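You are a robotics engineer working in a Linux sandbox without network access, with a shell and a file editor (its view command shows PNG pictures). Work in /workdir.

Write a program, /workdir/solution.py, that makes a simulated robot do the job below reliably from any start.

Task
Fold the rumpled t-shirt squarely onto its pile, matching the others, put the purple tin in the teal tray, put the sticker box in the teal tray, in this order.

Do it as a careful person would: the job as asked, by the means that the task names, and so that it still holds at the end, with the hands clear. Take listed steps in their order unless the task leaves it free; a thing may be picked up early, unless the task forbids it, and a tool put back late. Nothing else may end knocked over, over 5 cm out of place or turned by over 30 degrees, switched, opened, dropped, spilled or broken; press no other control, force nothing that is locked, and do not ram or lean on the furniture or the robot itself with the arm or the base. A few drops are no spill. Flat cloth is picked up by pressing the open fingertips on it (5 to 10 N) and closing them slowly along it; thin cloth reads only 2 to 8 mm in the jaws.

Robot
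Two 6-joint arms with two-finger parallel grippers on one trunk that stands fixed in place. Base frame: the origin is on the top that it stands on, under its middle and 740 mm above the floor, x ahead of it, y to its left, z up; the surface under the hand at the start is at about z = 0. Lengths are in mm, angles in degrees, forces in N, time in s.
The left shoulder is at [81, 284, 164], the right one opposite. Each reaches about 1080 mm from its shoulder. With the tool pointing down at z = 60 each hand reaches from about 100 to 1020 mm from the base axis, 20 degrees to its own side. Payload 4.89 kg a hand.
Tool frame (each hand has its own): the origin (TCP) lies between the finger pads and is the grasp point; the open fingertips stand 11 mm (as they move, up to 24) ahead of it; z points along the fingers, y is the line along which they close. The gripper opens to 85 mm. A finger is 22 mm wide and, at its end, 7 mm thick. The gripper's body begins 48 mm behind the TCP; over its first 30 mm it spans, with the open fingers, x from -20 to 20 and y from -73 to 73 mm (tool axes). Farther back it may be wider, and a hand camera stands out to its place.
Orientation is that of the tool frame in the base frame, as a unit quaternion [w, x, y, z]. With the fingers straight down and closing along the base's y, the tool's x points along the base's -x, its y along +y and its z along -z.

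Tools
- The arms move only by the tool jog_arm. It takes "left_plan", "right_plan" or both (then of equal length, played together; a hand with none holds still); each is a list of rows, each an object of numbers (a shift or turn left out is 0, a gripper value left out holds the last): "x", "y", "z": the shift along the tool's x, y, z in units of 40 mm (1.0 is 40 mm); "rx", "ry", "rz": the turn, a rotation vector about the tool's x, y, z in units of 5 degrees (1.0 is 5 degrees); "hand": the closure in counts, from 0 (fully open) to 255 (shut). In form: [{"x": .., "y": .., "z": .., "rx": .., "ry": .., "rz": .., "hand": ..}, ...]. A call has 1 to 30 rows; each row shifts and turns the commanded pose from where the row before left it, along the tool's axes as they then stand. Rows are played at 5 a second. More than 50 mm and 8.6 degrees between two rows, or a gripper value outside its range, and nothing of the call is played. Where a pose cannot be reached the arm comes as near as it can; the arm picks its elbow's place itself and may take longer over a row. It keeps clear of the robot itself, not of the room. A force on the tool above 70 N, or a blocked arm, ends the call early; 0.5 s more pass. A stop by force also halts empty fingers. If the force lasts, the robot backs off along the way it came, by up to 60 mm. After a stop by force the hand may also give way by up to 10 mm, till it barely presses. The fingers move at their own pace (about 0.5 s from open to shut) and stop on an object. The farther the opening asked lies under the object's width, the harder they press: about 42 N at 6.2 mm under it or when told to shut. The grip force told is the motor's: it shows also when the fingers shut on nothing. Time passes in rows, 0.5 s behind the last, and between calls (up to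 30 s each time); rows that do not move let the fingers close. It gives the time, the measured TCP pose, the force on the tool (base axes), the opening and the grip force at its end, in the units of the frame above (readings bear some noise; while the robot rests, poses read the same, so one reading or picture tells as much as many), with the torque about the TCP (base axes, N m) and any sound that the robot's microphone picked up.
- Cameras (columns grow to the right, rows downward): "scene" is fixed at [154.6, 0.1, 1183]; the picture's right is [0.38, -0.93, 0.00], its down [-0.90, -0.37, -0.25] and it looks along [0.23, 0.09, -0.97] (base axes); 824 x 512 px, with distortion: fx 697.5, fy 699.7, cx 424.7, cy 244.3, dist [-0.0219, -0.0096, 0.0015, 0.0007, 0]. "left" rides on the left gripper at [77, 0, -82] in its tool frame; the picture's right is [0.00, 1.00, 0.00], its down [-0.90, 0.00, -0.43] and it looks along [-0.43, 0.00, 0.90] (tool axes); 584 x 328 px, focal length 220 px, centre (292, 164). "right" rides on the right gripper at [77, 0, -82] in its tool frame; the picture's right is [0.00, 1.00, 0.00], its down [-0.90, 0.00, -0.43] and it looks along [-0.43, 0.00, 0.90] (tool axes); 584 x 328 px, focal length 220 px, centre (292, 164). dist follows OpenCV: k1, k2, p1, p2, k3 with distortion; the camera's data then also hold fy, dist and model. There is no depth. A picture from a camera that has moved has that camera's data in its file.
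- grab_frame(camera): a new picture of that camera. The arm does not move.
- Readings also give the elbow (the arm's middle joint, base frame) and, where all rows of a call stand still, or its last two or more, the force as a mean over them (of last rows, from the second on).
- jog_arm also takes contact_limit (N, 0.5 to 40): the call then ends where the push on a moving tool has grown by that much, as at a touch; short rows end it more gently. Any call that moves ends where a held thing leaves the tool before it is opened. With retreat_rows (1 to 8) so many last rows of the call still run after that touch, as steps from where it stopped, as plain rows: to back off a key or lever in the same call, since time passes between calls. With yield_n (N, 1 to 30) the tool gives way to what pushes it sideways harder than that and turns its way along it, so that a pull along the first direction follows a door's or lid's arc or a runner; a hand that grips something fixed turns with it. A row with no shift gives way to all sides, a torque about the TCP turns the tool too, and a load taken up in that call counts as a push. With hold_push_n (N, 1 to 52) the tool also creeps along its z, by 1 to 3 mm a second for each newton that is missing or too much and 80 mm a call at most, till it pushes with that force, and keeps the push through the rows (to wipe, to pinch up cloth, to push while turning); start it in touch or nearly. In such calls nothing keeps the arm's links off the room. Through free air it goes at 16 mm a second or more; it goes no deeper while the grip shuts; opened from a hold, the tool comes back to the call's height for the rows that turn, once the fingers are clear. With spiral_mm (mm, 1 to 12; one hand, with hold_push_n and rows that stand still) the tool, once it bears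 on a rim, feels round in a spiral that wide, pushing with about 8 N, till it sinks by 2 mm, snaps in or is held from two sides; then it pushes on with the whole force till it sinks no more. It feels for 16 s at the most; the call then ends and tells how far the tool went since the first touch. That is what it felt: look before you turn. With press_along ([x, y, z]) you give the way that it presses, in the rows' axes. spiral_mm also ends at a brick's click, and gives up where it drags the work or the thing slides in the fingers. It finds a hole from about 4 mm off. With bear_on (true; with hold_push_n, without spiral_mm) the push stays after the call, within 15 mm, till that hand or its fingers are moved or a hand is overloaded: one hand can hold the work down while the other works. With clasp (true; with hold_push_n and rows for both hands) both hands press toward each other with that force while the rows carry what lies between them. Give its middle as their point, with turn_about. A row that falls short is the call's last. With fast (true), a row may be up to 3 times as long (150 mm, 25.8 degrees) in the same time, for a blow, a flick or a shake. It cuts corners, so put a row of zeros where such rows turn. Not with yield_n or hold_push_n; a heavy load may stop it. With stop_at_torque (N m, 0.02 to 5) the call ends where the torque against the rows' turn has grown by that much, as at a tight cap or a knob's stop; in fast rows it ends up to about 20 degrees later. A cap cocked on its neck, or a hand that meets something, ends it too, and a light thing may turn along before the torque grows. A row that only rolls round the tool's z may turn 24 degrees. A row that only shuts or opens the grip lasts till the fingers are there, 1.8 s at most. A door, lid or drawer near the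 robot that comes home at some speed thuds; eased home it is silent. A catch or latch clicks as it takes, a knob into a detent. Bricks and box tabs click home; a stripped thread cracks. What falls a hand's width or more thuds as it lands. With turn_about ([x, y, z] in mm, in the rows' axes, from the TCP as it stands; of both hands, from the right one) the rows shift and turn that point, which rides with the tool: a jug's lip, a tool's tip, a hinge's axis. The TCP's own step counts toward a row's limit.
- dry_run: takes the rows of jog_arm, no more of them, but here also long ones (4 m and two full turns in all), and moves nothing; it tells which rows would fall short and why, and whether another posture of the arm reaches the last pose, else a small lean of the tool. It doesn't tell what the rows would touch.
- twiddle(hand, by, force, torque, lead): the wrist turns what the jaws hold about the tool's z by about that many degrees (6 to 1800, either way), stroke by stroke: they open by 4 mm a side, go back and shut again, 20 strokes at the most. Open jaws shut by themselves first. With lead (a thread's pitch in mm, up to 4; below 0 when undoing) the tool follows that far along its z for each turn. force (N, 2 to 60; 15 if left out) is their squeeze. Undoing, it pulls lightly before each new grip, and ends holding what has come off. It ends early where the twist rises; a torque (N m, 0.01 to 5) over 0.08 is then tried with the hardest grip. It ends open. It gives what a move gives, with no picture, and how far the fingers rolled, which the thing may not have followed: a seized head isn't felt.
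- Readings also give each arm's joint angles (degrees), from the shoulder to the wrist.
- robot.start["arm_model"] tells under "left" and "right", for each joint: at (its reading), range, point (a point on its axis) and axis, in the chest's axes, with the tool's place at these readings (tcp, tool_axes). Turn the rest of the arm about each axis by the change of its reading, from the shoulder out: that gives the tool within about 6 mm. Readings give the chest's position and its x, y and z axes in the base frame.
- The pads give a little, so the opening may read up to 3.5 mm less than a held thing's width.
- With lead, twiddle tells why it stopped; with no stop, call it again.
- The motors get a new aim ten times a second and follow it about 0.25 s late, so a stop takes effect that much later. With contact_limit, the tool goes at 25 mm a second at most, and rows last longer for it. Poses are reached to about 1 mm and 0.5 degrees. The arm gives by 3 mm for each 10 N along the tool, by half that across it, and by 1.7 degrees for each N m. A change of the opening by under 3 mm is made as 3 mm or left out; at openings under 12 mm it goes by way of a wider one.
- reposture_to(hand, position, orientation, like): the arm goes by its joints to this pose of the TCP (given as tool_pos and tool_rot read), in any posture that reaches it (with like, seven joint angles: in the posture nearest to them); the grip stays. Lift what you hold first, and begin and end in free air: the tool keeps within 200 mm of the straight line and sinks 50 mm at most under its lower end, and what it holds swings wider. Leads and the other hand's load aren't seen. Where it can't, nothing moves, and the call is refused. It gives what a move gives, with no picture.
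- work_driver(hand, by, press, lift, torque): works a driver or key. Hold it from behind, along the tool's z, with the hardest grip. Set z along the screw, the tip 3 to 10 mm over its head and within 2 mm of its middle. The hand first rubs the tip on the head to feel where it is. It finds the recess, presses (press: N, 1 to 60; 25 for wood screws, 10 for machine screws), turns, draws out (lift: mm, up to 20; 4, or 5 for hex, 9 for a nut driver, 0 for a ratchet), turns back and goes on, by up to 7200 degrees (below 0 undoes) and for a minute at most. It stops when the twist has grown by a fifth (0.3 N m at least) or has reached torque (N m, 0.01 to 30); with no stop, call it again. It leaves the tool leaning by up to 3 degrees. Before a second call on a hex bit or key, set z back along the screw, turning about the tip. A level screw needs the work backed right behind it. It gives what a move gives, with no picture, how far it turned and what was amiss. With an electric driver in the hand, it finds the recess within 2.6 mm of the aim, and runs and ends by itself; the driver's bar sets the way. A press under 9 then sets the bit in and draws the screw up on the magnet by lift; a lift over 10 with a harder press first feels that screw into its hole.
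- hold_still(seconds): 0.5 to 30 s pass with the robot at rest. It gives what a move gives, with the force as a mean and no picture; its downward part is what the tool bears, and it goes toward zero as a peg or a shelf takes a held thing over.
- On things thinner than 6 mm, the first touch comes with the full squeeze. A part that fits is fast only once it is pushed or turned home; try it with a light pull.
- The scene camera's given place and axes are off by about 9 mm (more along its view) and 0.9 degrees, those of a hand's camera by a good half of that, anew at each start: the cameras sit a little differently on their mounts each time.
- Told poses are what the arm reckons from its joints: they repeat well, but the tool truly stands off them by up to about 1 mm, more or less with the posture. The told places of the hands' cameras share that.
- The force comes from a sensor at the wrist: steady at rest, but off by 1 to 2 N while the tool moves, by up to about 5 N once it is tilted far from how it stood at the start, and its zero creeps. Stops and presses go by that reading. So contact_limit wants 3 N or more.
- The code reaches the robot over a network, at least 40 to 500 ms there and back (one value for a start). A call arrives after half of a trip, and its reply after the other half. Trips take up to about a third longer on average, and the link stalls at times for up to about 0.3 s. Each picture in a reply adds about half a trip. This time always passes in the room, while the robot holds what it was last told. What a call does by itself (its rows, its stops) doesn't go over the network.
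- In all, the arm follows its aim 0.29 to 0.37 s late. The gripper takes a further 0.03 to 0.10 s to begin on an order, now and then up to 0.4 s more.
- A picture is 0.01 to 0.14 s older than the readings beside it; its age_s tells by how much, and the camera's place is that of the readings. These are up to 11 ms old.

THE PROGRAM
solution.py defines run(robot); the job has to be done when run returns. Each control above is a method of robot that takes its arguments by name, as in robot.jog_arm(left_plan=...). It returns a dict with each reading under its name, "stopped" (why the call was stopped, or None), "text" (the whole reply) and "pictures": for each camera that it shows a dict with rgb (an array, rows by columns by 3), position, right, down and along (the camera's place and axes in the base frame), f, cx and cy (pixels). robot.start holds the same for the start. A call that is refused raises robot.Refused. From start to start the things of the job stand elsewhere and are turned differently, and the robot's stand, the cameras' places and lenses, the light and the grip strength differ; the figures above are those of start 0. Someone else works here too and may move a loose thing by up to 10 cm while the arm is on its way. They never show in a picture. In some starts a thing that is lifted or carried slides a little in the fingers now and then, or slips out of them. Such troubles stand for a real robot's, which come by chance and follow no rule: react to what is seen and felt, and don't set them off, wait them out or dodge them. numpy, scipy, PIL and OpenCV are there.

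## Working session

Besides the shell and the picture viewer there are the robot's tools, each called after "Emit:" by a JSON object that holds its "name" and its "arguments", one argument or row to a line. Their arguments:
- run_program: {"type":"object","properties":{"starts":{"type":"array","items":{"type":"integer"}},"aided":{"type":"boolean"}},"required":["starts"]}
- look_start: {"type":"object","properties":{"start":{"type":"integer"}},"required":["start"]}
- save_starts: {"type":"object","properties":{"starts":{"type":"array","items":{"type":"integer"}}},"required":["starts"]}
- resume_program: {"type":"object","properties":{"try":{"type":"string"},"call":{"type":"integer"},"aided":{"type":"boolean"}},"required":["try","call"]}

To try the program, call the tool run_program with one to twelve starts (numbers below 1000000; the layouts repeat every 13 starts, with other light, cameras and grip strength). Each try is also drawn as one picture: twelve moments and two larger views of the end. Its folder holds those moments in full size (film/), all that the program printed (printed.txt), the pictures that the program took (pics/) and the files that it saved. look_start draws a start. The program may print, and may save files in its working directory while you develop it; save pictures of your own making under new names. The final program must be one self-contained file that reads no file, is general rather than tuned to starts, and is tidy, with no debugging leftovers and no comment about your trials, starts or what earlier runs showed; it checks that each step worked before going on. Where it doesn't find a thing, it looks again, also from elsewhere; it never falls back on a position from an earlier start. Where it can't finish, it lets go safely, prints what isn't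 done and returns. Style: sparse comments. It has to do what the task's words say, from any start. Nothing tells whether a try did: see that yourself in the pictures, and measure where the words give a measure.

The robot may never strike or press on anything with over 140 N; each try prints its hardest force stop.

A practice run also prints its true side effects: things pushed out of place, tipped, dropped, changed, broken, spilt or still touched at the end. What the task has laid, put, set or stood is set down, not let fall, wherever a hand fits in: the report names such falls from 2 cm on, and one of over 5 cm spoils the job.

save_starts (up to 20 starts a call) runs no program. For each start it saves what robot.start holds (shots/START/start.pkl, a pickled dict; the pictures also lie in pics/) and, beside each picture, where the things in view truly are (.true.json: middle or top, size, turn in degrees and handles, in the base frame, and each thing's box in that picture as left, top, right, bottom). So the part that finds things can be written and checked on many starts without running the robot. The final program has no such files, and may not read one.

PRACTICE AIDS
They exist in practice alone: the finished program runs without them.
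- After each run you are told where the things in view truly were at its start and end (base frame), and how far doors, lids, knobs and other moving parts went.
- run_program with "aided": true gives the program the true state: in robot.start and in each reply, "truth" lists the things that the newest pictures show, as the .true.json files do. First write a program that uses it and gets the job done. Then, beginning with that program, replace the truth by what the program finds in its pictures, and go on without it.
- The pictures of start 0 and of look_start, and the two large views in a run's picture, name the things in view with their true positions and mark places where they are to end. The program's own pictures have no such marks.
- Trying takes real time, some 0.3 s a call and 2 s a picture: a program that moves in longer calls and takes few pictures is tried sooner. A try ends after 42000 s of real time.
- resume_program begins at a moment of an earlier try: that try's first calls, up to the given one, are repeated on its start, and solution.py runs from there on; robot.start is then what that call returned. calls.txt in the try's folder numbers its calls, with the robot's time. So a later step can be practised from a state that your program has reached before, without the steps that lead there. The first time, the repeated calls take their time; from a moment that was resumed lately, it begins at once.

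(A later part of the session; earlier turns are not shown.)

View /workdir/pics/ov0.png

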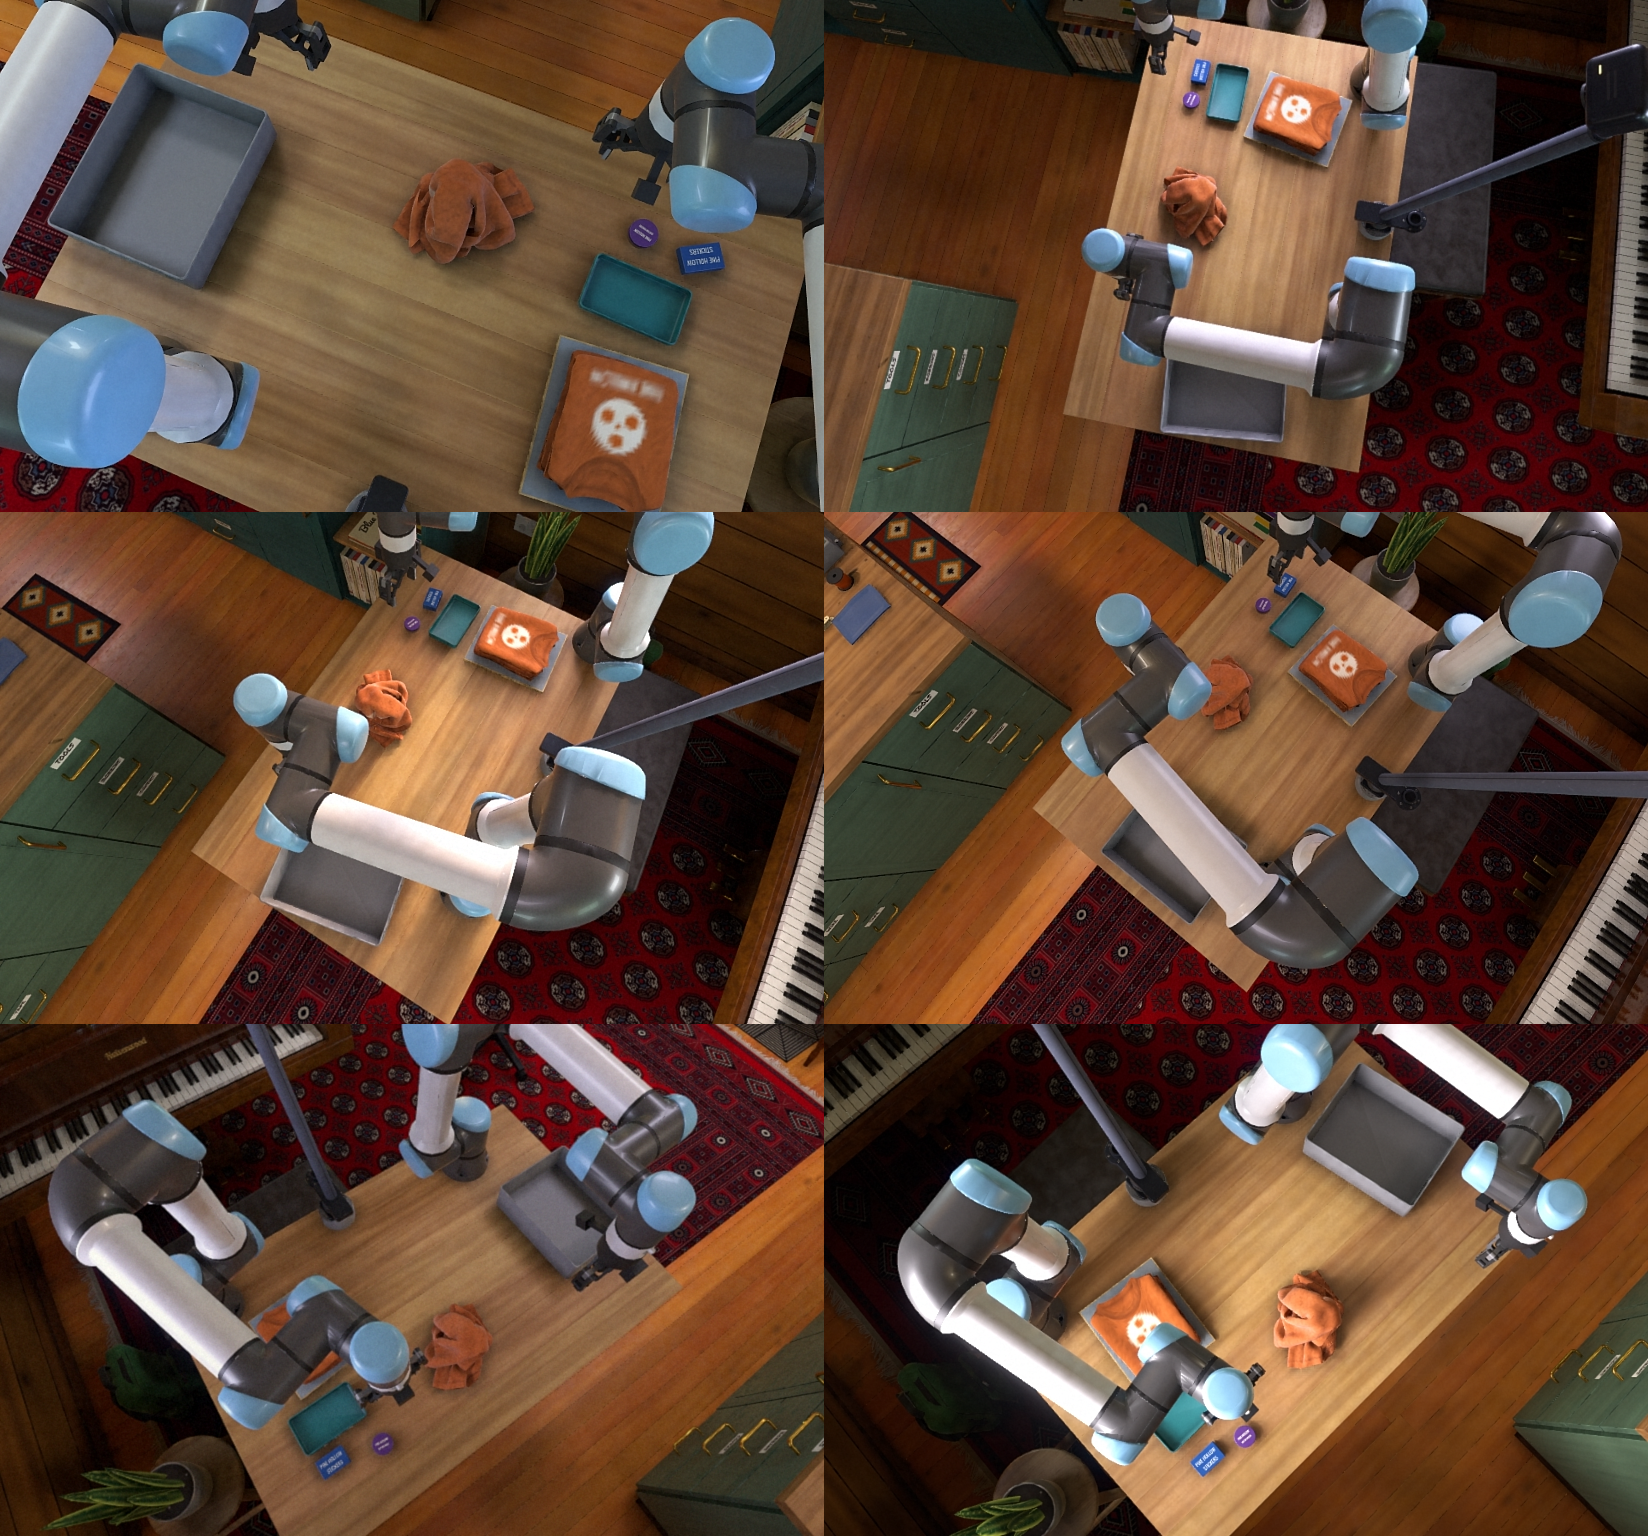

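View /workdir/pics/ov1.png

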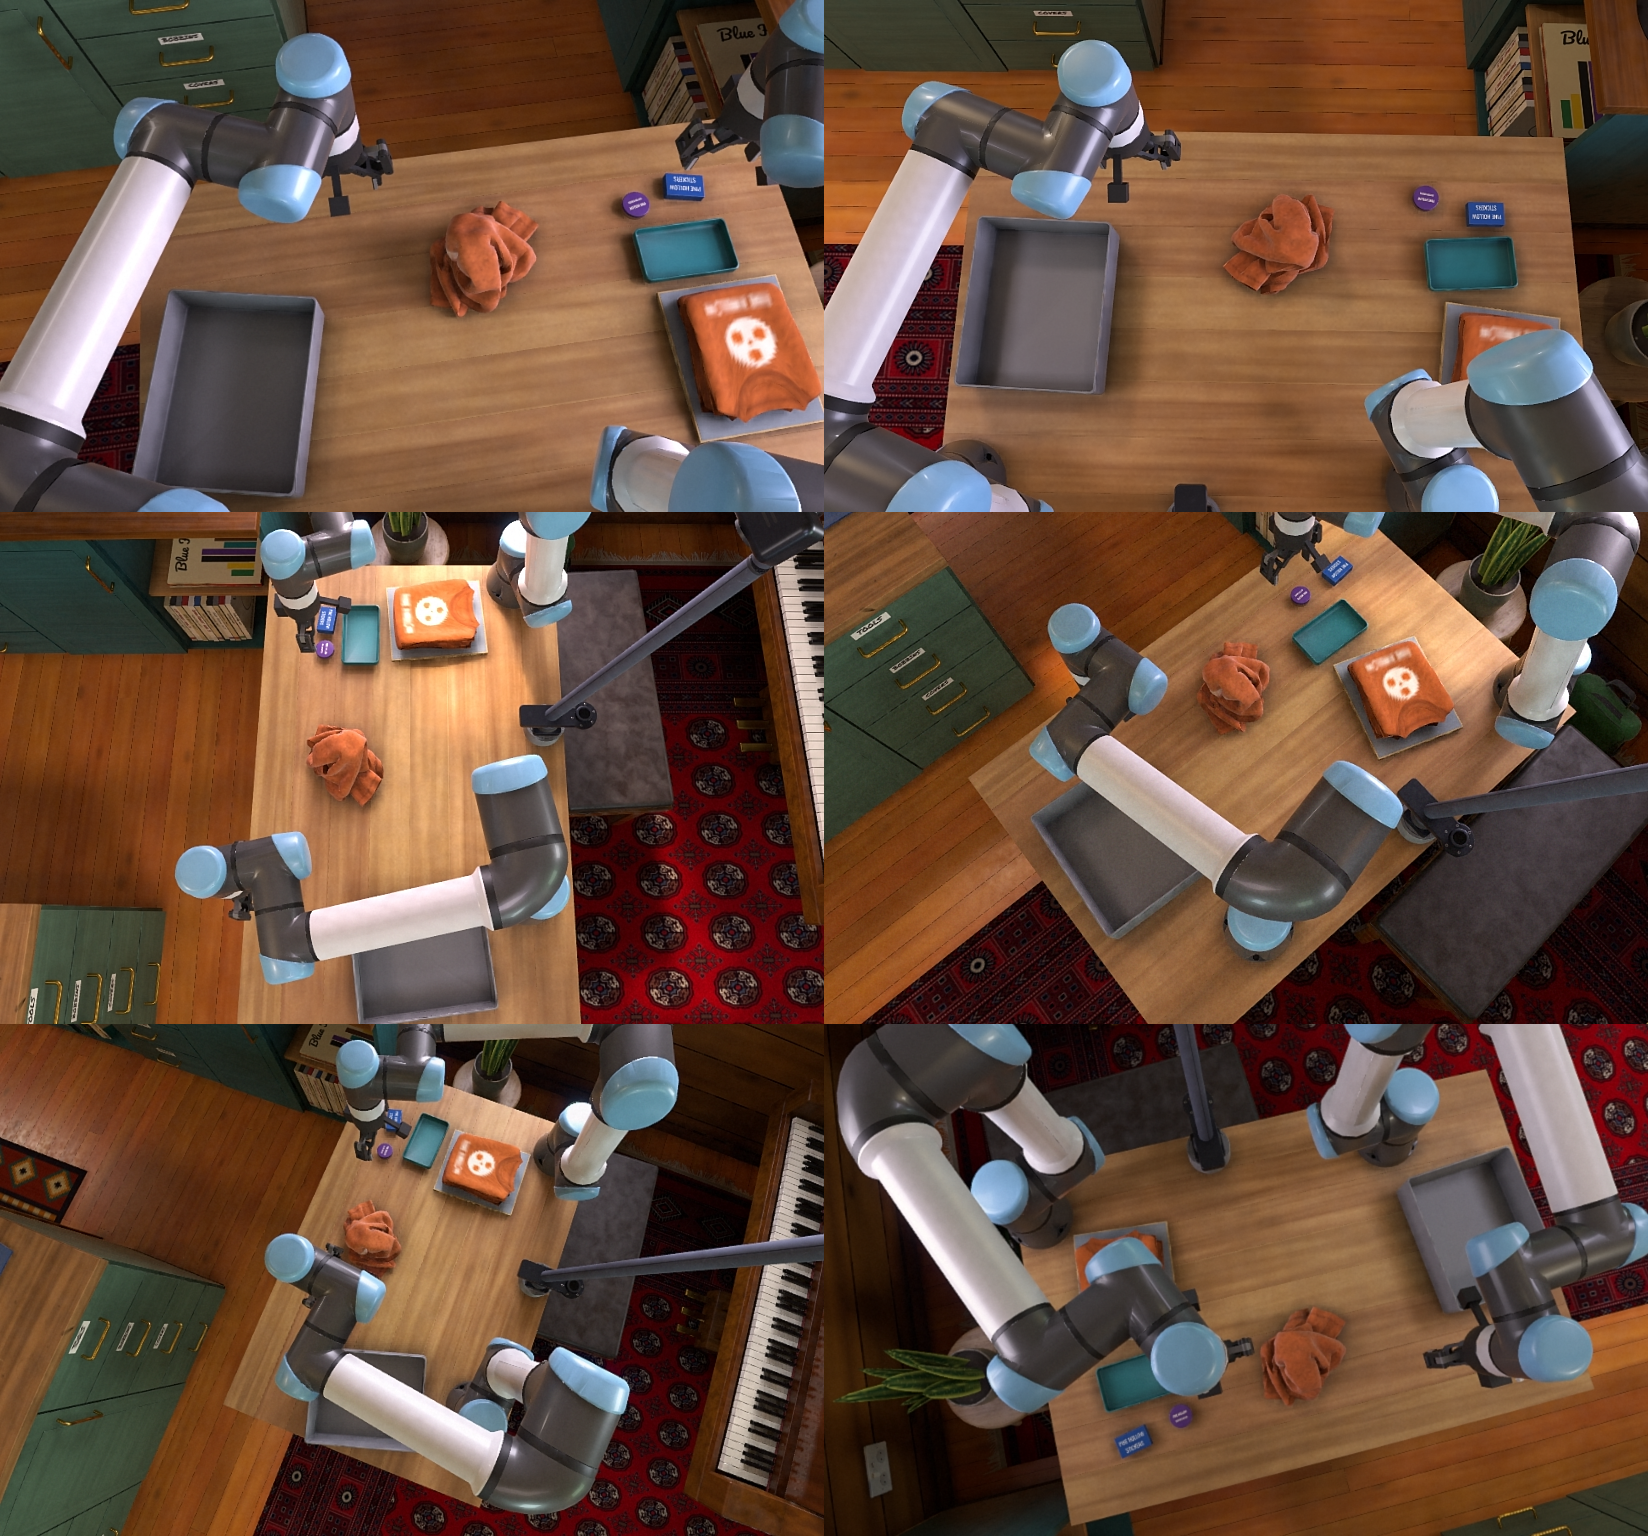

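View /workdir/pics/ov2.png

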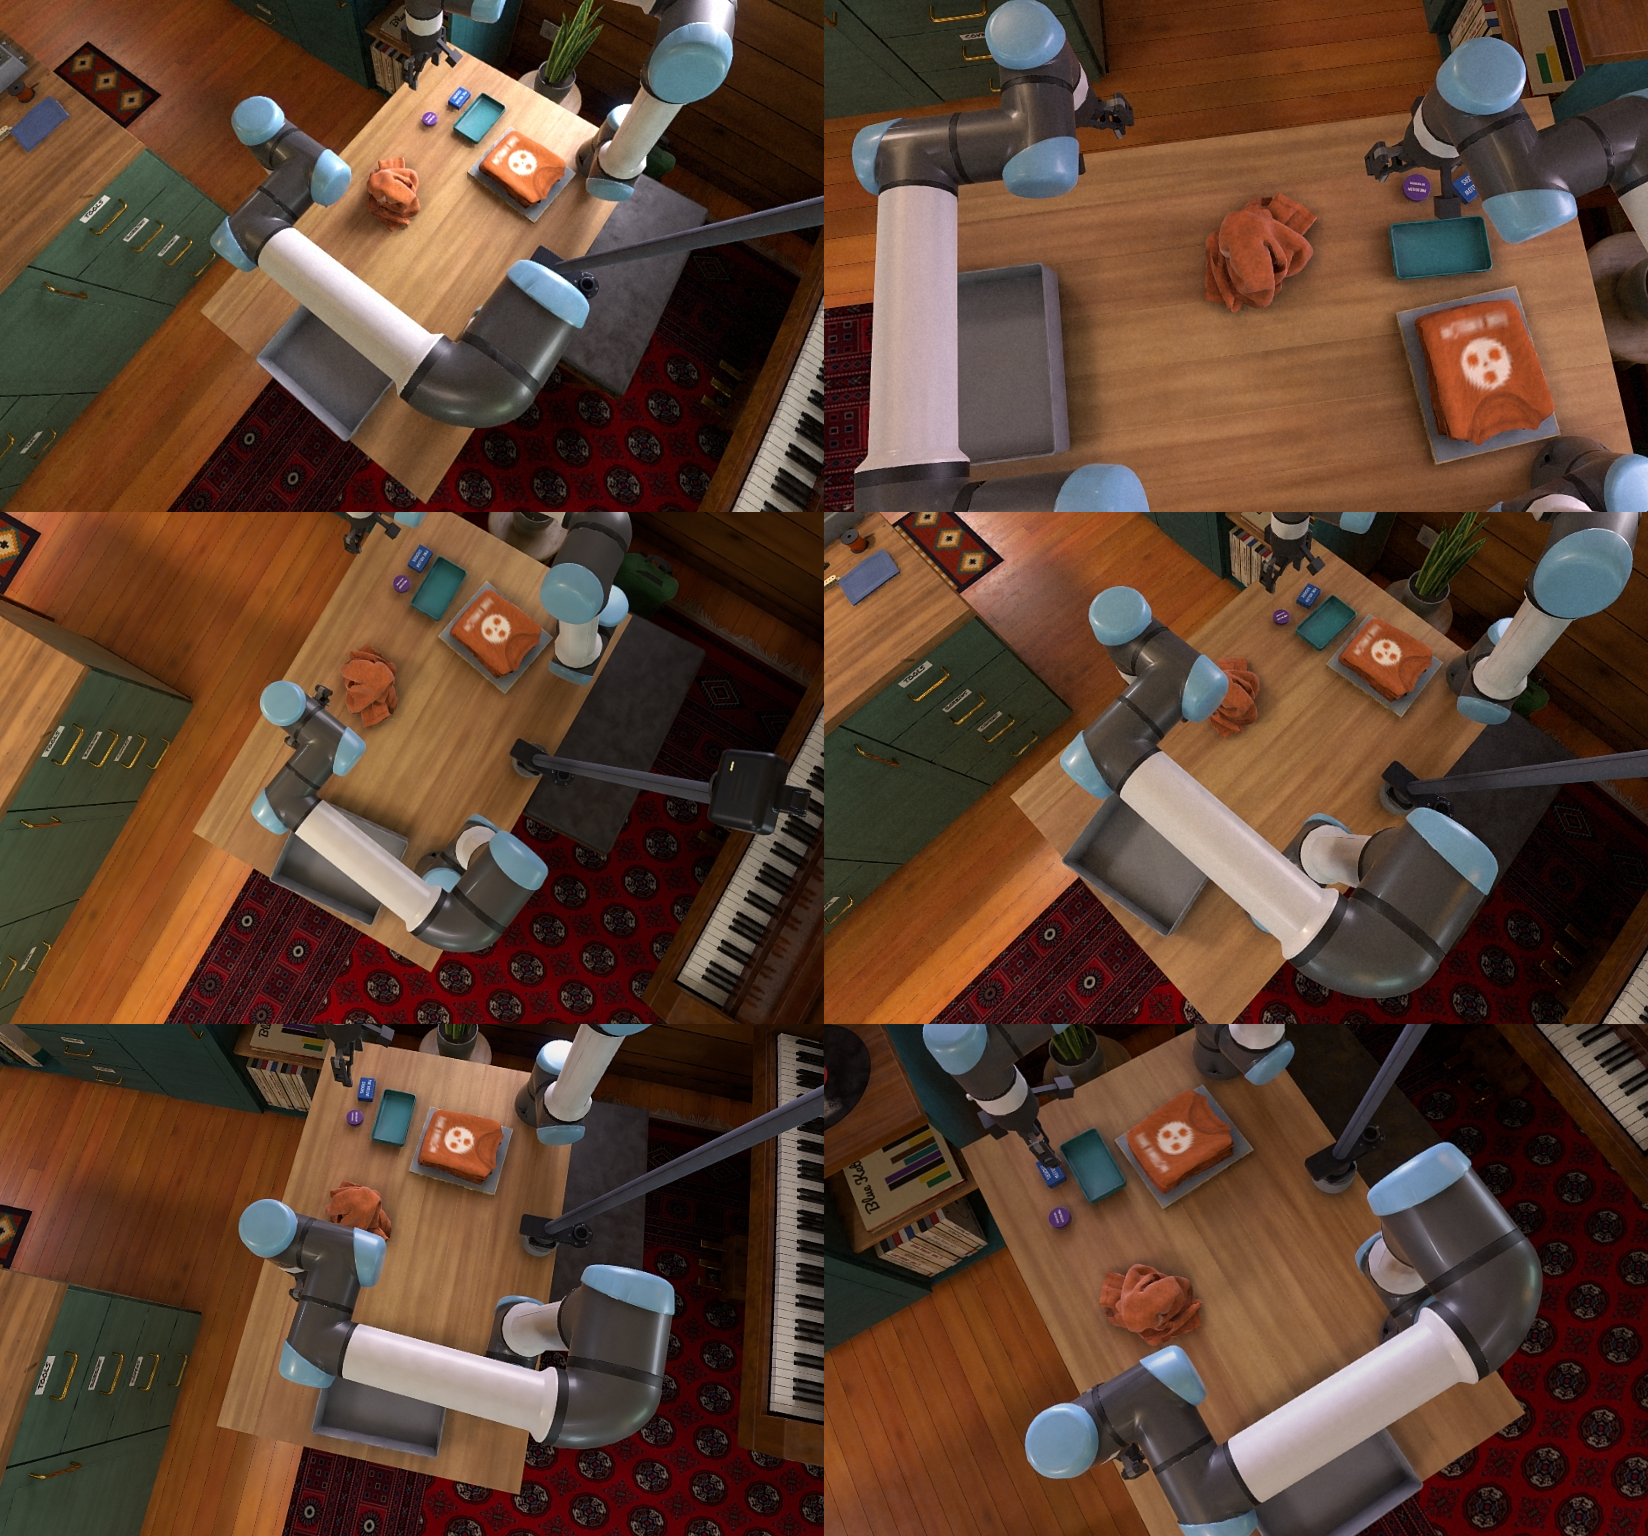

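```bash
cd /workdir; python3 -c "
import json,pickle,numpy as np
for s in range(20):
    d=pickle.load(open(f'shots/{s}/start.pkl','rb'))
    p=d['pictures']['scene']
    print(s,'cam',p['position'],p['along'],p['f'],'L',d['left_tool_pos'],d['left_tool_rot'],'R',d['right_tool_pos'],d['right_tool_rot'], d['pictures']['left']['f'])
    t=json.load(open(f'shots/{s}/pics/000_scene.true.json'))
    print('    ',' | '.join(f\"{x['name'][:12]} {x.get('centre',x.get('top'))} {x.get('yaw','')}\" for x in t['things']))
    for x in t['things']:
        if 'own_corners' in x: print('      ',x['own_corners'],x['neck'],x['lies_open'],x['top_z'])
"
```

```text
0 cam [1.546e+02 1.000e-01 1.183e+03] [ 0.2282  0.0935 -0.9691] 697.5 L [560.2, 363.2, 274.9] [0.0, 0.0, 1.0, 0.0] R [583.2, -152.8, 289.4] [0.0, 0.0, 1.0, 0.0] 220.3
     orange t-shi [518.0, 59.0, 32.0]  | purple tin [596.0, -245.0, 9.0] 76.0 | tee tray [482.0, -266.0, 4.0] 88.0 | sticker box [592.0, -350.0, 10.0] 119.0 | teal tray [482.0, -266.0, 11.0] 88.0 | shirt basket [378.0, 538.0, 45.0] 180.0 | folded orang [259.0, -294.0, 43.0] 96.0 | folded orang [257.0, -289.0, 22.0] 93.0
       [[439.0, 55.0, 1.0], [511.0, 64.0, 1.0], [567.0, -39.0, 1.0], [463.0, 136.0, 1.0]] [602.0, 37.0, 5.0] 0.2 111.0
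1 cam [ 285.5  393.2 1513.2] [ 0.0308 -0.1782 -0.9835] 550.1 L [576.3, 279.7, 274.3] [0.0, 0.0, 1.0, 0.0] R [618.6, -253.3, 278.8] [0.0, 0.0, 1.0, 0.0] 220.3
     orange t-shi [512.0, 41.0, 32.0]  | purple tin [583.0, -261.0, 9.0] 79.0 | tee tray [482.0, -303.0, 4.0] 90.0 | sticker box [574.0, -354.0, 10.0] 89.0 | teal tray [482.0, -303.0, 11.0] 90.0 | shirt basket [328.0, 511.0, 45.0] -174.0 | folded orang [264.0, -269.0, 43.0] 81.0 | folded orang [267.0, -256.0, 22.0] 78.0 | shirt board [266.0, -264.0, 6.0] 79.0
       [[591.0, 45.0, 1.0], [519.0, 36.0, 1.0], [463.0, 139.0, 1.0], [567.0, -36.0, 1.0]] [428.0, 63.0, 5.0] 0.2 111.0
2 cam [ 163.4  464.5 1109.4] [ 0.151  -0.2489 -0.9567] 410.3 L [497.6, 370.5, 293.7] [0.0, 0.0, 1.0, 0.0] R [553.8, -89.3, 295.6] [0.001, 0.0, 1.0, 0.001] 220.3
     orange t-shi [518.0, 109.0, 32.0]  | purple tin [590.0, -181.0, 9.0] 72.0 | tee tray [480.0, -260.0, 4.0] 90.0 | sticker box [582.0, -295.0, 10.0] 102.0 | teal tray [480.0, -260.0, 11.0] 90.0 | shirt basket [356.0, 553.0, 45.0] -169.0 | folded orang [270.0, -281.0, 43.0] 96.0 | folded orang [268.0, -276.0, 22.0] 93.0 | shirt board [271.0, -276.0, 6.0] 95.0
       [[439.0, 105.0, 1.0], [511.0, 114.0, 1.0], [567.0, 11.0, 1.0], [463.0, 186.0, 1.0]] [602.0, 87.0, 5.0] 0.2 111.0
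3 cam [ 195.9  324.5 1162. ] [ 0.1189 -0.1507 -0.9814] 400.0 L [521.7, 206.5, 368.0] [0.0, 0.001, 1.0, 0.0] R [511.6, -230.4, 301.7] [0.0, 0.0, 1.0, 0.0] 220.3
     orange t-shi [512.0, 41.0, 32.0]  | purple tin [598.0, -255.0, 9.0] 102.0 | tee tray [483.0, -280.0, 4.0] 89.0 | sticker box [587.0, -357.0, 10.0] 95.0 | teal tray [483.0, -280.0, 11.0] 89.0 | folded orang [264.0, -226.0, 43.0] 86.0 | folded orang [266.0, -214.0, 22.0] 84.0 | shirt board [265.0, -221.0, 6.0] 85.0
       [[591.0, 45.0, 1.0], [519.0, 36.0, 1.0], [463.0, 139.0, 1.0], [567.0, -36.0, 1.0]] [428.0, 63.0, 5.0] 0.2 111.0
4 cam [ 675.2 -148.1 1122.5] [-0.313   0.2155 -0.925 ] 437.5 L [605.8, 309.7, 324.5] [0.0, 0.0, 1.0, 0.0] R [543.6, -138.7, 275.2] [0.0, 0.0, 1.0, 0.0] 220.3
     orange t-shi [518.0, 59.0, 32.0]  | purple tin [606.0, -232.0, 9.0] 83.0 | tee tray [480.0, -310.0, 4.0] 90.0 | sticker box [573.0, -350.0, 10.0] 90.0 | teal tray [480.0, -310.0, 11.0] 90.0 | folded orang [267.0, -251.0, 43.0] 96.0 | folded orang [265.0, -246.0, 22.0] 93.0 | shirt board [268.0, -245.0, 6.0] 95.0 | shirt basket [386.0, 534.0, 45.0] -179.0
       [[439.0, 55.0, 1.0], [511.0, 64.0, 1.0], [567.0, -39.0, 1.0], [463.0, 136.0, 1.0]] [602.0, 37.0, 5.0] 0.2 111.0
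5 cam [ 552.1 -161.1 1527. ] [-0.138   0.1309 -0.9817] 632.3 L [679.9, 404.0, 278.7] [0.001, 0.0, 1.0, 0.0] R [529.1, -188.6, 269.1] [0.001, 0.0, 1.0, 0.0] 220.3
     orange t-shi [518.0, 59.0, 32.0]  | purple tin [610.0, -241.0, 9.0] 86.0 | tee tray [474.0, -305.0, 4.0] 90.0 | sticker box [587.0, -339.0, 10.0] 89.0 | teal tray [474.0, -305.0, 11.0] 90.0 | folded orang [260.0, -241.0, 43.0] 86.0 | folded orang [262.0, -229.0, 22.0] 83.0 | shirt board [261.0, -236.0, 6.0] 85.0 | shirt basket [327.0, 500.0, 45.0] -168.0
       [[439.0, 55.0, 1.0], [511.0, 64.0, 1.0], [567.0, -39.0, 1.0], [463.0, 136.0, 1.0]] [602.0, 37.0, 5.0] 0.2 111.0
6 cam [  99.8   11.6 1190.3] [ 0.3516 -0.0452 -0.9351] 697.5 L [556.8, 69.6, 289.3] [0.0, 0.0, 1.0, -0.001] R [503.9, -455.0, 332.8] [0.0, -0.001, 1.0, 0.0] 220.3
     orange t-shi [518.0, -141.0, 32.0]  | purple tin [580.0, -444.0, 9.0] 102.0 | tee tray [480.0, -510.0, 4.0] 90.0 | sticker box [604.0, -543.0, 10.0] 78.0 | teal tray [480.0, -510.0, 11.0] 90.0 | folded orang [282.0, -557.0, 43.0] 92.0 | folded orang [282.0, -550.0, 22.0] 90.0 | shirt board [283.0, -552.0, 6.0] 91.0 | shirt basket [333.0, 297.0, 45.0] 169.0
       [[439.0, -145.0, 1.0], [511.0, -136.0, 1.0], [567.0, -239.0, 1.0], [463.0, -64.0, 1.0]] [602.0, -163.0, 5.0] 0.2 111.0
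7 cam [ 204.4  -89.8 1329.1] [ 0.2415  0.0059 -0.9704] 697.5 L [555.1, 82.5, 346.6] [0.0, 0.0, 1.0, 0.0] R [420.5, -848.7, 364.8] [0.0, 0.0, 1.0, 0.0] 220.3
     orange t-shi [512.0, -159.0, 32.0]  | purple tin [607.0, -438.0, 9.0] 81.0 | tee tray [476.0, -519.0, 4.0] 93.0 | sticker box [576.0, -555.0, 10.0] 90.0 | shirt basket [379.0, 293.0, 45.0] 178.0
       [[591.0, -154.0, 1.0], [519.0, -163.0, 1.0], [463.0, -61.0, 1.0], [567.0, -236.0, 1.0]] [428.0, -137.0, 5.0] 0.2 111.0
8 cam [ 301.3  476.2 1500.4] [ 7.000e-04 -2.227e-01 -9.749e-01] 599.3 L [644.7, 407.0, 301.9] [-0.001, 0.0, 1.0, 0.0] R [547.7, -120.9, 328.1] [0.0, 0.0, 1.0, 0.0] 220.3
     orange t-shi [512.0, 91.0, 32.0]  | purple tin [576.0, -217.0, 9.0] 86.0 | tee tray [480.0, -260.0, 4.0] 90.0 | sticker box [574.0, -305.0, 10.0] 83.0 | teal tray [480.0, -260.0, 11.0] 90.0 | folded orang [275.0, -311.0, 43.0] 96.0 | folded orang [273.0, -307.0, 22.0] 94.0
       [[591.0, 95.0, 1.0], [519.0, 86.0, 1.0], [463.0, 189.0, 1.0], [567.0, 14.0, 1.0]] [428.0, 113.0, 5.0] 0.2 111.0
9 cam [ -13.4  498.  1434.3] [ 0.2446 -0.2049 -0.9477] 655.1 L [537.2, 384.8, 297.9] [0.0, 0.0, 1.0, 0.0] R [554.8, -84.7, 275.6] [0.0, 0.0, 1.0, 0.0] 220.3
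     orange t-shi [518.0, 109.0, 32.0]  | purple tin [602.0, -181.0, 9.0] 94.0 | tee tray [478.0, -168.0, 4.0] 88.0 | sticker box [597.0, -303.0, 10.0] 96.0 | teal tray [478.0, -168.0, 11.0] 88.0 | shirt basket [377.0, 538.0, 45.0] 177.0 | folded orang [247.0, -180.0, 43.0] 73.0 | folded orang [252.0, -174.0, 22.0] 70.0 | shirt board [250.0, -176.0, 6.0] 71.0
       [[439.0, 105.0, 1.0], [511.0, 114.0, 1.0], [567.0, 11.0, 1.0], [463.0, 186.0, 1.0]] [602.0, 87.0, 5.0] 0.2 111.0
10 cam [ 274.6  275.7 1178.7] [ 0.0515 -0.1366 -0.9893] 382.1 L [510.6, 231.3, 294.9] [0.001, 0.001, 1.0, 0.0] R [546.2, -129.5, 285.3] [0.0, 0.0, 1.0, 0.0] 220.3
     orange t-shi [518.0, 59.0, 32.0]  | purple tin [585.0, -228.0, 9.0] 91.0 | tee tray [473.0, -309.0, 4.0] 88.0 | sticker box [597.0, -340.0, 10.0] 106.0 | teal tray [473.0, -309.0, 11.0] 88.0 | folded orang [266.0, -281.0, 43.0] 92.0 | shirt basket [349.0, 489.0, 45.0] -164.0 | folded orang [266.0, -273.0, 22.0] 90.0 | shirt board [267.0, -276.0, 6.0] 91.0
       [[439.0, 55.0, 1.0], [511.0, 64.0, 1.0], [567.0, -39.0, 1.0], [463.0, 136.0, 1.0]] [602.0, 37.0, 5.0] 0.2 111.0
11 cam [ 470.2  -19.8 1186.4] [-0.1556  0.0398 -0.987 ] 515.1 L [556.7, 324.4, 298.1] [0.0, 0.0, 1.0, 0.0] R [467.3, -86.6, 345.0] [0.0, 0.0, 1.0, 0.0] 220.3
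     orange t-shi [512.0, 91.0, 32.0]  | purple tin [575.0, -197.0, 9.0] 99.0 | tee tray [477.0, -271.0, 4.0] 93.0 | sticker box [603.0, -309.0, 10.0] 101.0 | teal tray [477.0, -271.0, 11.0] 93.0 | folded orang [259.0, -259.0, 43.0] 86.0 | shirt basket [337.0, 545.0, 45.0] -175.0 | folded orang [260.0, -247.0, 22.0] 84.0 | shirt board [260.0, -254.0, 6.0] 85.0
       [[591.0, 95.0, 1.0], [519.0, 86.0, 1.0], [463.0, 189.0, 1.0], [567.0, 14.0, 1.0]] [428.0, 113.0, 5.0] 0.2 111.0
12 cam [ 120.8  416.  1116.7] [ 0.1917 -0.2533 -0.9482] 396.6 L [546.6, 275.4, 330.2] [0.0, 0.0, 1.0, 0.0] R [542.5, -143.5, 325.1] [0.001, 0.001, 1.0, 0.0] 220.3
     orange t-shi [518.0, 59.0, 32.0]  | purple tin [582.0, -223.0, 9.0] 88.0 | tee tray [453.0, -322.0, 4.0] 89.0 | sticker box [552.0, -348.0, 10.0] 90.0 | teal tray [453.0, -322.0, 11.0] 89.0 | folded orang [236.0, -240.0, 43.0] 86.0 | folded orang [237.0, -228.0, 22.0] 84.0 | shirt basket [337.0, 531.0, 45.0] 178.0
       [[439.0, 55.0, 1.0], [511.0, 64.0, 1.0], [567.0, -39.0, 1.0], [463.0, 136.0, 1.0]] [602.0, 37.0, 5.0] 0.2 111.0
13 cam [ 275.8   96.2 1200. ] [ 0.1996 -0.0267 -0.9795] 697.5 L [662.4, 284.2, 290.9] [0.0, 0.0, 1.0, 0.0] R [538.4, -158.4, 327.8] [0.0, 0.0, 1.0, 0.0] 220.3
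     orange t-shi [518.0, 59.0, 32.0]  | purple tin [596.0, -245.0, 9.0] 76.0 | tee tray [482.0, -266.0, 4.0] 88.0 | sticker box [592.0, -350.0, 10.0] 119.0 | teal tray [482.0, -266.0, 11.0] 88.0 | folded orang [259.0, -294.0, 43.0] 96.0 | folded orang [257.0, -289.0, 22.0] 93.0 | shirt board [260.0, -289.0, 6.0] 95.0
       [[439.0, 55.0, 1.0], [511.0, 64.0, 1.0], [567.0, -39.0, 1.0], [463.0, 136.0, 1.0]] [602.0, 37.0, 5.0] 0.2 111.0
14 cam [ 267.3  203.9 1551.1] [ 0.0255 -0.0442 -0.9987] 532.9 L [519.2, 213.3, 371.8] [0.0, 0.0, 1.0, 0.0] R [667.5, -248.2, 268.5] [0.0, 0.0, 1.0, 0.0] 220.3
     orange t-shi [512.0, 41.0, 32.0]  | purple tin [583.0, -261.0, 9.0] 79.0 | tee tray [482.0, -303.0, 4.0] 90.0 | sticker box [574.0, -354.0, 10.0] 89.0 | teal tray [482.0, -303.0, 11.0] 90.0
       [[591.0, 45.0, 1.0], [519.0, 36.0, 1.0], [463.0, 139.0, 1.0], [567.0, -36.0, 1.0]] [428.0, 63.0, 5.0] 0.2 111.0
15 cam [ 120.7  420.2 1114.6] [ 0.1909 -0.2018 -0.9606] 423.7 L [466.4, 312.1, 368.0] [0.0, 0.0, 1.0, 0.0] R [547.9, -121.7, 273.9] [0.0, 0.0, 1.0, -0.001] 220.3
     orange t-shi [518.0, 109.0, 32.0]  | purple tin [590.0, -181.0, 9.0] 72.0 | tee tray [480.0, -260.0, 4.0] 90.0 | sticker box [581.0, -296.0, 10.0] 102.0 | teal tray [480.0, -260.0, 11.0] 90.0 | folded orang [270.0, -281.0, 43.0] 96.0 | folded orang [268.0, -276.0, 22.0] 93.0 | shirt board [271.0, -276.0, 6.0] 95.0 | shirt basket [356.0, 553.0, 45.0] -169.0
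       [[439.0, 105.0, 1.0], [511.0, 114.0, 1.0], [567.0, 11.0, 1.0], [463.0, 186.0, 1.0]] [602.0, 87.0, 5.0] 0.2 111.0
16 cam [ 260.6  383.5 1154.7] [ 0.0435 -0.2078 -0.9772] 419.1 L [495.8, 262.6, 326.6] [0.0, 0.0, 1.0, 0.0] R [529.8, -183.9, 359.2] [0.0, -0.001, 1.0, 0.0] 220.3
     orange t-shi [512.0, 41.0, 32.0]  | purple tin [598.0, -255.0, 9.0] 102.0 | tee tray [483.0, -280.0, 4.0] 89.0 | sticker box [587.0, -357.0, 10.0] 95.0 | teal tray [483.0, -280.0, 11.0] 89.0 | shirt basket [329.0, 488.0, 45.0] -179.0 | folded orang [264.0, -226.0, 43.0] 86.0 | folded orang [266.0, -214.0, 22.0] 84.0 | shirt board [265.0, -221.0, 6.0] 85.0
       [[591.0, 45.0, 1.0], [519.0, 36.0, 1.0], [463.0, 139.0, 1.0], [567.0, -36.0, 1.0]] [428.0, 63.0, 5.0] 0.2 111.0
17 cam [ 428.6  362.2 1161.9] [-0.1245 -0.2088 -0.97  ] 523.8 L [621.1, 287.7, 296.6] [0.0, 0.0, 1.0, 0.0] R [519.6, -213.1, 329.5] [0.001, 0.0, 1.0, 0.0] 220.3
     orange t-shi [518.0, 59.0, 32.0]  | purple tin [606.0, -232.0, 9.0] 83.0 | tee tray [480.0, -310.0, 4.0] 90.0 | sticker box [573.0, -350.0, 10.0] 90.0 | teal tray [480.0, -310.0, 11.0] 90.0 | folded orang [267.0, -251.0, 43.0] 96.0 | folded orang [265.0, -246.0, 22.0] 93.0 | shirt board [268.0, -245.0, 6.0] 95.0 | shirt basket [386.0, 534.0, 45.0] -179.0
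       [[439.0, 55.0, 1.0], [511.0, 64.0, 1.0], [567.0, -39.0, 1.0], [463.0, 136.0, 1.0]] [602.0, 37.0, 5.0] 0.2 111.0
18 cam [ 152.   349.5 1507.9] [ 0.1187 -0.1544 -0.9809] 535.0 L [608.4, 256.1, 275.8] [0.0, 0.0, 1.0, 0.0] R [574.7, -241.6, 372.6] [0.0, 0.0, 1.0, 0.0] 220.3
     orange t-shi [518.0, 59.0, 32.0]  | purple tin [610.0, -241.0, 9.0] 86.0 | tee tray [474.0, -305.0, 4.0] 90.0 | sticker box [587.0, -339.0, 10.0] 89.0 | teal tray [474.0, -305.0, 11.0] 90.0 | shirt basket [327.0, 500.0, 45.0] -168.0
       [[439.0, 55.0, 1.0], [511.0, 64.0, 1.0], [567.0, -39.0, 1.0], [463.0, 136.0, 1.0]] [602.0, 37.0, 5.0] 0.2 111.0
19 cam [ 647.7  -69.7 1196. ] [-0.2759 -0.0038 -0.9612] 610.8 L [388.5, -0.1, 367.8] [0.0, 0.0, 1.0, -0.001] R [476.2, -418.8, 340.9] [0.001, 0.0, 1.0, 0.0] 220.3
     orange t-shi [518.0, -141.0, 32.0]  | purple tin [580.0, -444.0, 9.0] 102.0 | tee tray [480.0, -510.0, 4.0] 90.0 | sticker box [604.0, -543.0, 10.0] 78.0 | teal tray [480.0, -510.0, 11.0] 90.0 | folded orang [282.0, -557.0, 43.0] 92.0 | folded orang [282.0, -550.0, 22.0] 90.0 | shirt board [283.0, -552.0, 6.0] 91.0
       [[439.0, -145.0, 1.0], [511.0, -136.0, 1.0], [567.0, -239.0, 1.0], [463.0, -64.0, 1.0]] [602.0, -163.0, 5.0] 0.2 111.0
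```

Emit:
{"name": "look_start", "arguments": {
  "start": 7
}}

```text
clock: 0.0
left_tool_pos: [555.1, 82.5, 346.6]
left_tool_rot: [0.0, 0.0, 1.0, 0.0]
left_contact_force: [0.0, 0.0, 0.0]
left_ft_torque: [0.0, 0.0, 0.0]
left_finger_gap: 85.0
left_gripper_force: 0.1
left_joint angles: [21.4, 12.5, 0.0, 76.0, 88.6, 90.0, 21.4]
left_elbow: [143.1, 379.9, 579.0]
right_tool_pos: [420.5, -848.7, 364.8]
right_tool_rot: [0.0, 0.0, 1.0, 0.0]
right_contact_force: [0.0, 0.0, 0.0]
right_ft_torque: [0.0, 0.0, 0.0]
right_finger_gap: 85.0
right_gripper_force: 0.1
right_joint angles: [-63.8, 7.1, 0.0, 79.9, 87.0, 90.0, -63.8]
right_elbow: [88.9, -464.0, 586.1]
chest position: [0.1, -0.1, 164.1]
chest axes: [[1.0, 0.0004, 0.0], [-0.0004, 1.0, 0.0], [0.0, 0.0, 1.0]]
pictures: runs/002_start7/pics/000_scene.png, runs/002_start7/pics/000_right.png, runs/002_start7/pics/000_left.png
```

```bash
mkdir -p /workdir/dev; cd /workdir; cat > dev/motion.py <<'EOF'
import math
import numpy as np
import cv2
from scipy import ndimage as ndi
from scipy.spatial.transform import Rotation as Rot

HANDS = ("left", "right")
DOWN = np.diag([-1.0, 1.0, -1.0])


def vec(*a):
    return np.array(a, float)


def unit(v):
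    v = np.asarray(v, float)
    return v / max(np.linalg.norm(v), 1e-9)


def turn(axis, deg):
    return Rot.from_rotvec(unit(axis) * math.radians(deg)).as_matrix()


def down(yaw=0.0, lean=0.0, towards=(1, 0)):
    """Fingers down, turned by yaw about the vertical, their tips leaning towards a direction."""
    return turn((towards[1], -towards[0], 0), lean) @ turn((0, 0, 1), yaw) @ DOWN


def counts(gap):
    return float(np.clip(255 * (1 - gap / 85.0), 0, 255))


class Arms:
    def __init__(self, robot):
        self.robot = robot
        self.aim = {}
        self.note(robot.start, True)

    def note(self, reply, sync):
        self.last = reply
        for h in HANDS:
            p, R = self.pose(h)
            if sync or np.linalg.norm(p - self.aim[h][0]) > 12:
                self.aim[h] = (p, R)

    def pose(self, h):
        w, x, y, z = self.last[h + "_tool_rot"]
        return np.array(self.last[h + "_tool_pos"], float), Rot.from_quat([x, y, z, w]).as_matrix()

    def pos(self, h):
        return self.pose(h)[0]

    def gap(self, h):
        return self.last[h + "_finger_gap"]

    def force(self, h):
        return np.array(self.last[h + "_contact_force"], float)

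    def rows(self, h, poses):
        p, R = self.aim[h]
        out = []
        for q, S, gap in poses:
            d = R.T @ (q - p) / 40
            r = np.degrees(Rot.from_matrix(R.T @ S).as_rotvec()) / 5
            row = dict(zip(("x", "y", "z", "rx", "ry", "rz"), map(float, (*d, *r))))
            if gap is not None:
                row["hand"] = counts(gap)
            out.append(row)
            p, R = q, S
        return out

    def play(self, paths, **kw):
        n = len(next(iter(paths.values())))
        for i in range(0, n, 30):
            part = {h: path[i:i + 30] for h, path in paths.items()}
            reply = self.robot.jog_arm(**{h + "_plan": self.rows(h, p) for h, p in part.items()}, **kw)
            for h, p in part.items():
                self.aim[h] = p[-1][:2]
            self.note(reply, bool(reply["stopped"]) or "hold_push_n" in kw)
            if reply["stopped"]:
                break
        return self.last

    def path(self, legs, step=45.0, spin=8.0):
        """legs: a list of {hand: (position, rotation, gap)}; None keeps what was."""
        hands = {h for leg in legs for h in leg}
        now = {h: self.aim[h] for h in hands}
        paths = {h: [] for h in hands}
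        for leg in legs:
            goal, n = {}, 1
            for h in hands:
                q, S, gap = (tuple(leg.get(h, ())) + (None,) * 3)[:3]
                p, R = now[h]
                q = p if q is None else np.asarray(q, float)
                S = R if S is None else S
                r = Rot.from_matrix(S @ R.T).as_rotvec()
                goal[h] = q, S, r, gap
                n = max(n, math.ceil(np.linalg.norm(q - p) / step), math.ceil(math.degrees(np.linalg.norm(r)) / spin))
            for h, (q, S, r, gap) in goal.items():
                p, R = now[h]
                for k in range(1, n + 1):
                    paths[h].append((p + (q - p) * k / n, Rot.from_rotvec(r * k / n).as_matrix() @ R, gap))
                now[h] = q, S
        return paths

    def move(self, *legs, step=45.0, spin=8.0, **kw):
        return self.play(self.path(legs, step, spin), **kw)
EOF
cat > dev/exp.py <<'EOF'
import time
def show(a, tag):
    r = a.last
    print(tag, 't', r['clock'], 'stop', r['stopped'], 'pics', list(r.get('pictures', {})), 'wall', round(time.time() % 10000, 1))
    for h in HANDS:
        print('   ', h, r[h+'_tool_pos'], 'aim', np.round(a.aim[h][0], 1), 'F', r[h+'_contact_force'], 'gap', r[h+'_finger_gap'], r[h+'_gripper_force'], 'q', r[h+'_joint angles'])
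    for t in r.get('truth', {}).get('things', []) if isinstance(r.get('truth'), dict) else r.get('truth', []):
        if 'own_corners' in t: print('   ', t)
EOF
cat > dev/e1.py <<'EOF'
def run(robot):
    import os
    print(os.getcwd(), os.listdir('.'), os.path.exists('/workdir/dev'))
    a = Arms(robot)
    show(a, 'start')
    a.move({'left': ((518, 59, 200), down(0), 60)})
    print(a.last['text'])
    show(a, 'above')
    a.move({'left': ((518, 59, 70),)})
    show(a, 'low')
    a.move({'left': (None, None, 0)})
    show(a, 'shut')
    a.move({'left': ((450, 100, 650),)})
    show(a, 'lift')
    for c in ('scene', 'right', 'left'):
        r = robot.grab_frame(camera=c)
        print(c, time.time() % 10000, r.keys())
    print(r['text'])
    r = robot.hold_still(seconds=2)
    print(r['text'], time.time() % 10000)
EOF
cat dev/motion.py dev/exp.py dev/e1.py > solution.py
```

```text
(no output)
```

Emit:
{"name": "run_program", "arguments": {
  "starts": [0],
  "aided": true
}}

```text
start 0: the program ran to its end; ended at 13 s after 8 calls; force stops 0; side effects: band tee is still touched; picture: runs/003_start0/film.png
truly, at the start (base frame, mm): orange t-shirt middle [518.0, 59.0, 32.0], its own corners (two of the hem, then the upper outer ends) [[439.0, 55.0, 1.0], [511.0, 64.0, 1.0], [567.0, -39.0, 1.0], [463.0, 136.0, 1.0]], the middle of its top edge [602.0, 37.0, 5.0], 20% lying open; purple tin middle [596.0, -245.0, 9.0], turned 76.0 degrees; tee tray top [482.0, -266.0, 4.0], turned 88.0 degrees; sticker box middle [592.0, -350.0, 10.0], turned 119.0 degrees; teal tray middle [482.0, -266.0, 11.0], turned 88.0 degrees; shirt basket middle [378.0, 538.0, 45.0], turned 180.0 degrees; folded orange t-shirt middle [259.0, -294.0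, 43.0], turned 96.0 degrees; folded orange t-shirt middle [257.0, -289.0, 22.0], turned 93.0 degrees
truly, at the end (base frame, mm): orange t-shirt middle [445.0, 102.0, 550.0], its own corners (two of the hem, then the upper outer ends) [[397.0, 72.0, 482.0], [431.0, 110.0, 529.0], [505.0, 64.0, 476.0], [367.0, 105.0, 384.0]], the middle of its top edge [543.0, 122.0, 496.0], 13% lying open; purple tin middle [596.0, -245.0, 9.0], turned 76.0 degrees; tee tray top [482.0, -266.0, 4.0], turned 88.0 degrees; sticker box middle [592.0, -350.0, 10.0], turned 119.0 degrees; teal tray middle [482.0, -266.0, 11.0], turned 88.0 degrees; folded orange t-shirt middle [259.0, -294.0, 43.0], turned 96.0 degrees; folded orange t-shirt middle [257.0, -289.0, 22.0], turned 93.0 degrees
9.0, 4.0]], 'top_z': 83.0, 'own_corners': [[439.0, 55.0, 1.0], [511.0, 64.0, 1.0], [567.0, -39.0, 1.0], [463.0, 136.0, 1.0]], 'lies_open': 0.2, 'neck': [602.0, 37.0, 5.0]}
shut t 6.3 stop None pics [] wall 6689.2
    left [517.6, 59.1, 69.9] aim [518.  59.  70.] F [-0.3, -0.3, 0.4] gap 7.9 31.4 q [25.0, 22.3, 0.0, 106.4, 128.7, 90.0, 25.1]
    right [583.2, -152.8, 289.4] aim [ 583.2 -152.8  289.4] F [-0.1, -0.1, -0.1] gap 85.2 0.0 q [13.9, 11.3, 0.0, 85.9, 97.2, 90.0, 13.9]
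    {'name': 'orange t-shirt', 'centre': [517.0, 64.0, 26.0], 'corners': [[417.0, 62.0, 1.0], [565.0, -52.0, 12.0], [617.0, 42.0, 3.0], [447.0, 159.0, 4.0]], 'top_z': 85.0, 'own_corners': [[438.0, 55.0, 1.0], [511.0, 64.0, 1.0], [563.0, -37.0, 1.0], [463.0, 136.0, 1.0]], 'lies_open': 0.2, 'neck': [602.0, 37.0, 5.0]}
lift t 10.1 stop None pics [] wall 6724.8
    left [449.8, 99.3, 642.8] aim [450. 100. 650.] F [-0.3, -0.5, -0.4] gap 7.9 31.1 q [24.0, 27.6, 0.0, 1.1, 29.0, 90.0, 24.1]
    right [583.3, -153.0, 289.4] aim [ 583.2 -152.8  289.4] F [-0.1, -0.1, 0.0] gap 85.2 0.1 q [13.9, 11.3, 0.0, 85.9, 97.2, 90.0, 13.9]
    {'name': 'orange t-shirt', 'centre': [445.0, 101.0, 550.0], 'corners': [[387.0, 141.0, 464.0], [356.0, 57.0, 474.0], [537.0, 63.0, 563.0], [547.0, 122.0, 504.0]], 'top_z': 657.0, 'own_corners': [[400.0, 68.0, 482.0], [431.0, 109.0, 529.0], [505.0, 62.0, 477.0], [371.0, 100.0, 384.0]], 'lies_open': 0.13, 'neck': [543.0, 120.0, 496.0]}
scene 6726.674759149551 dict_keys(['stopped', 'text', 'taken', 'truth', 'pictures'])
right 6728.870279073715 dict_keys(['stopped', 'text', 'taken', 'truth', 'pictures'])
left 6730.974303245544 dict_keys(['stopped', 'text', 'taken', 'truth', 'pictures'])
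taken
clock: 13.3
left_tool_pos: [449.8, 99.5, 642.3]
left_tool_rot: [0.001, -0.001, 1.0, 0.0]
left_contact_force: [-0.5, -0.3, -0.5]
left_mean force: [-0.34, -0.32, -0.54]
left_ft_torque: [0.05, -0.06, 0.0]
left_finger_gap: 7.9
left_gripper_force: 30.8
left_joint angles: [24.0, 27.6, 0.0, 1.2, 28.9, 90.0, 24.1]
left_elbow: [237.0, 333.1, 541.0]
right_tool_pos: [583.2, -152.7, 289.4]
right_tool_rot: [0.0, 0.0, 1.0, 0.0]
right_contact_force: [-0.4, 0.0, -0.2]
right_mean force: [-0.27, -0.18, -0.05]
right_ft_torque: [0.0, -0.05, 0.0]
right_finger_gap: 85.2
right_gripper_force: 0.0
right_joint angles: [13.9, 11.3, 0.0, 85.9, 97.2, 90.0, 13.9]
right_elbow: [139.2, -393.2, 580.9]
chest position: [-0.1, 0.2, 164.0]
chest axes: [[1.0, 0.0, 0.0], [0.0, 1.0, 0.0], [0.0, 0.0, 1.0]] 6754.062376022339
```

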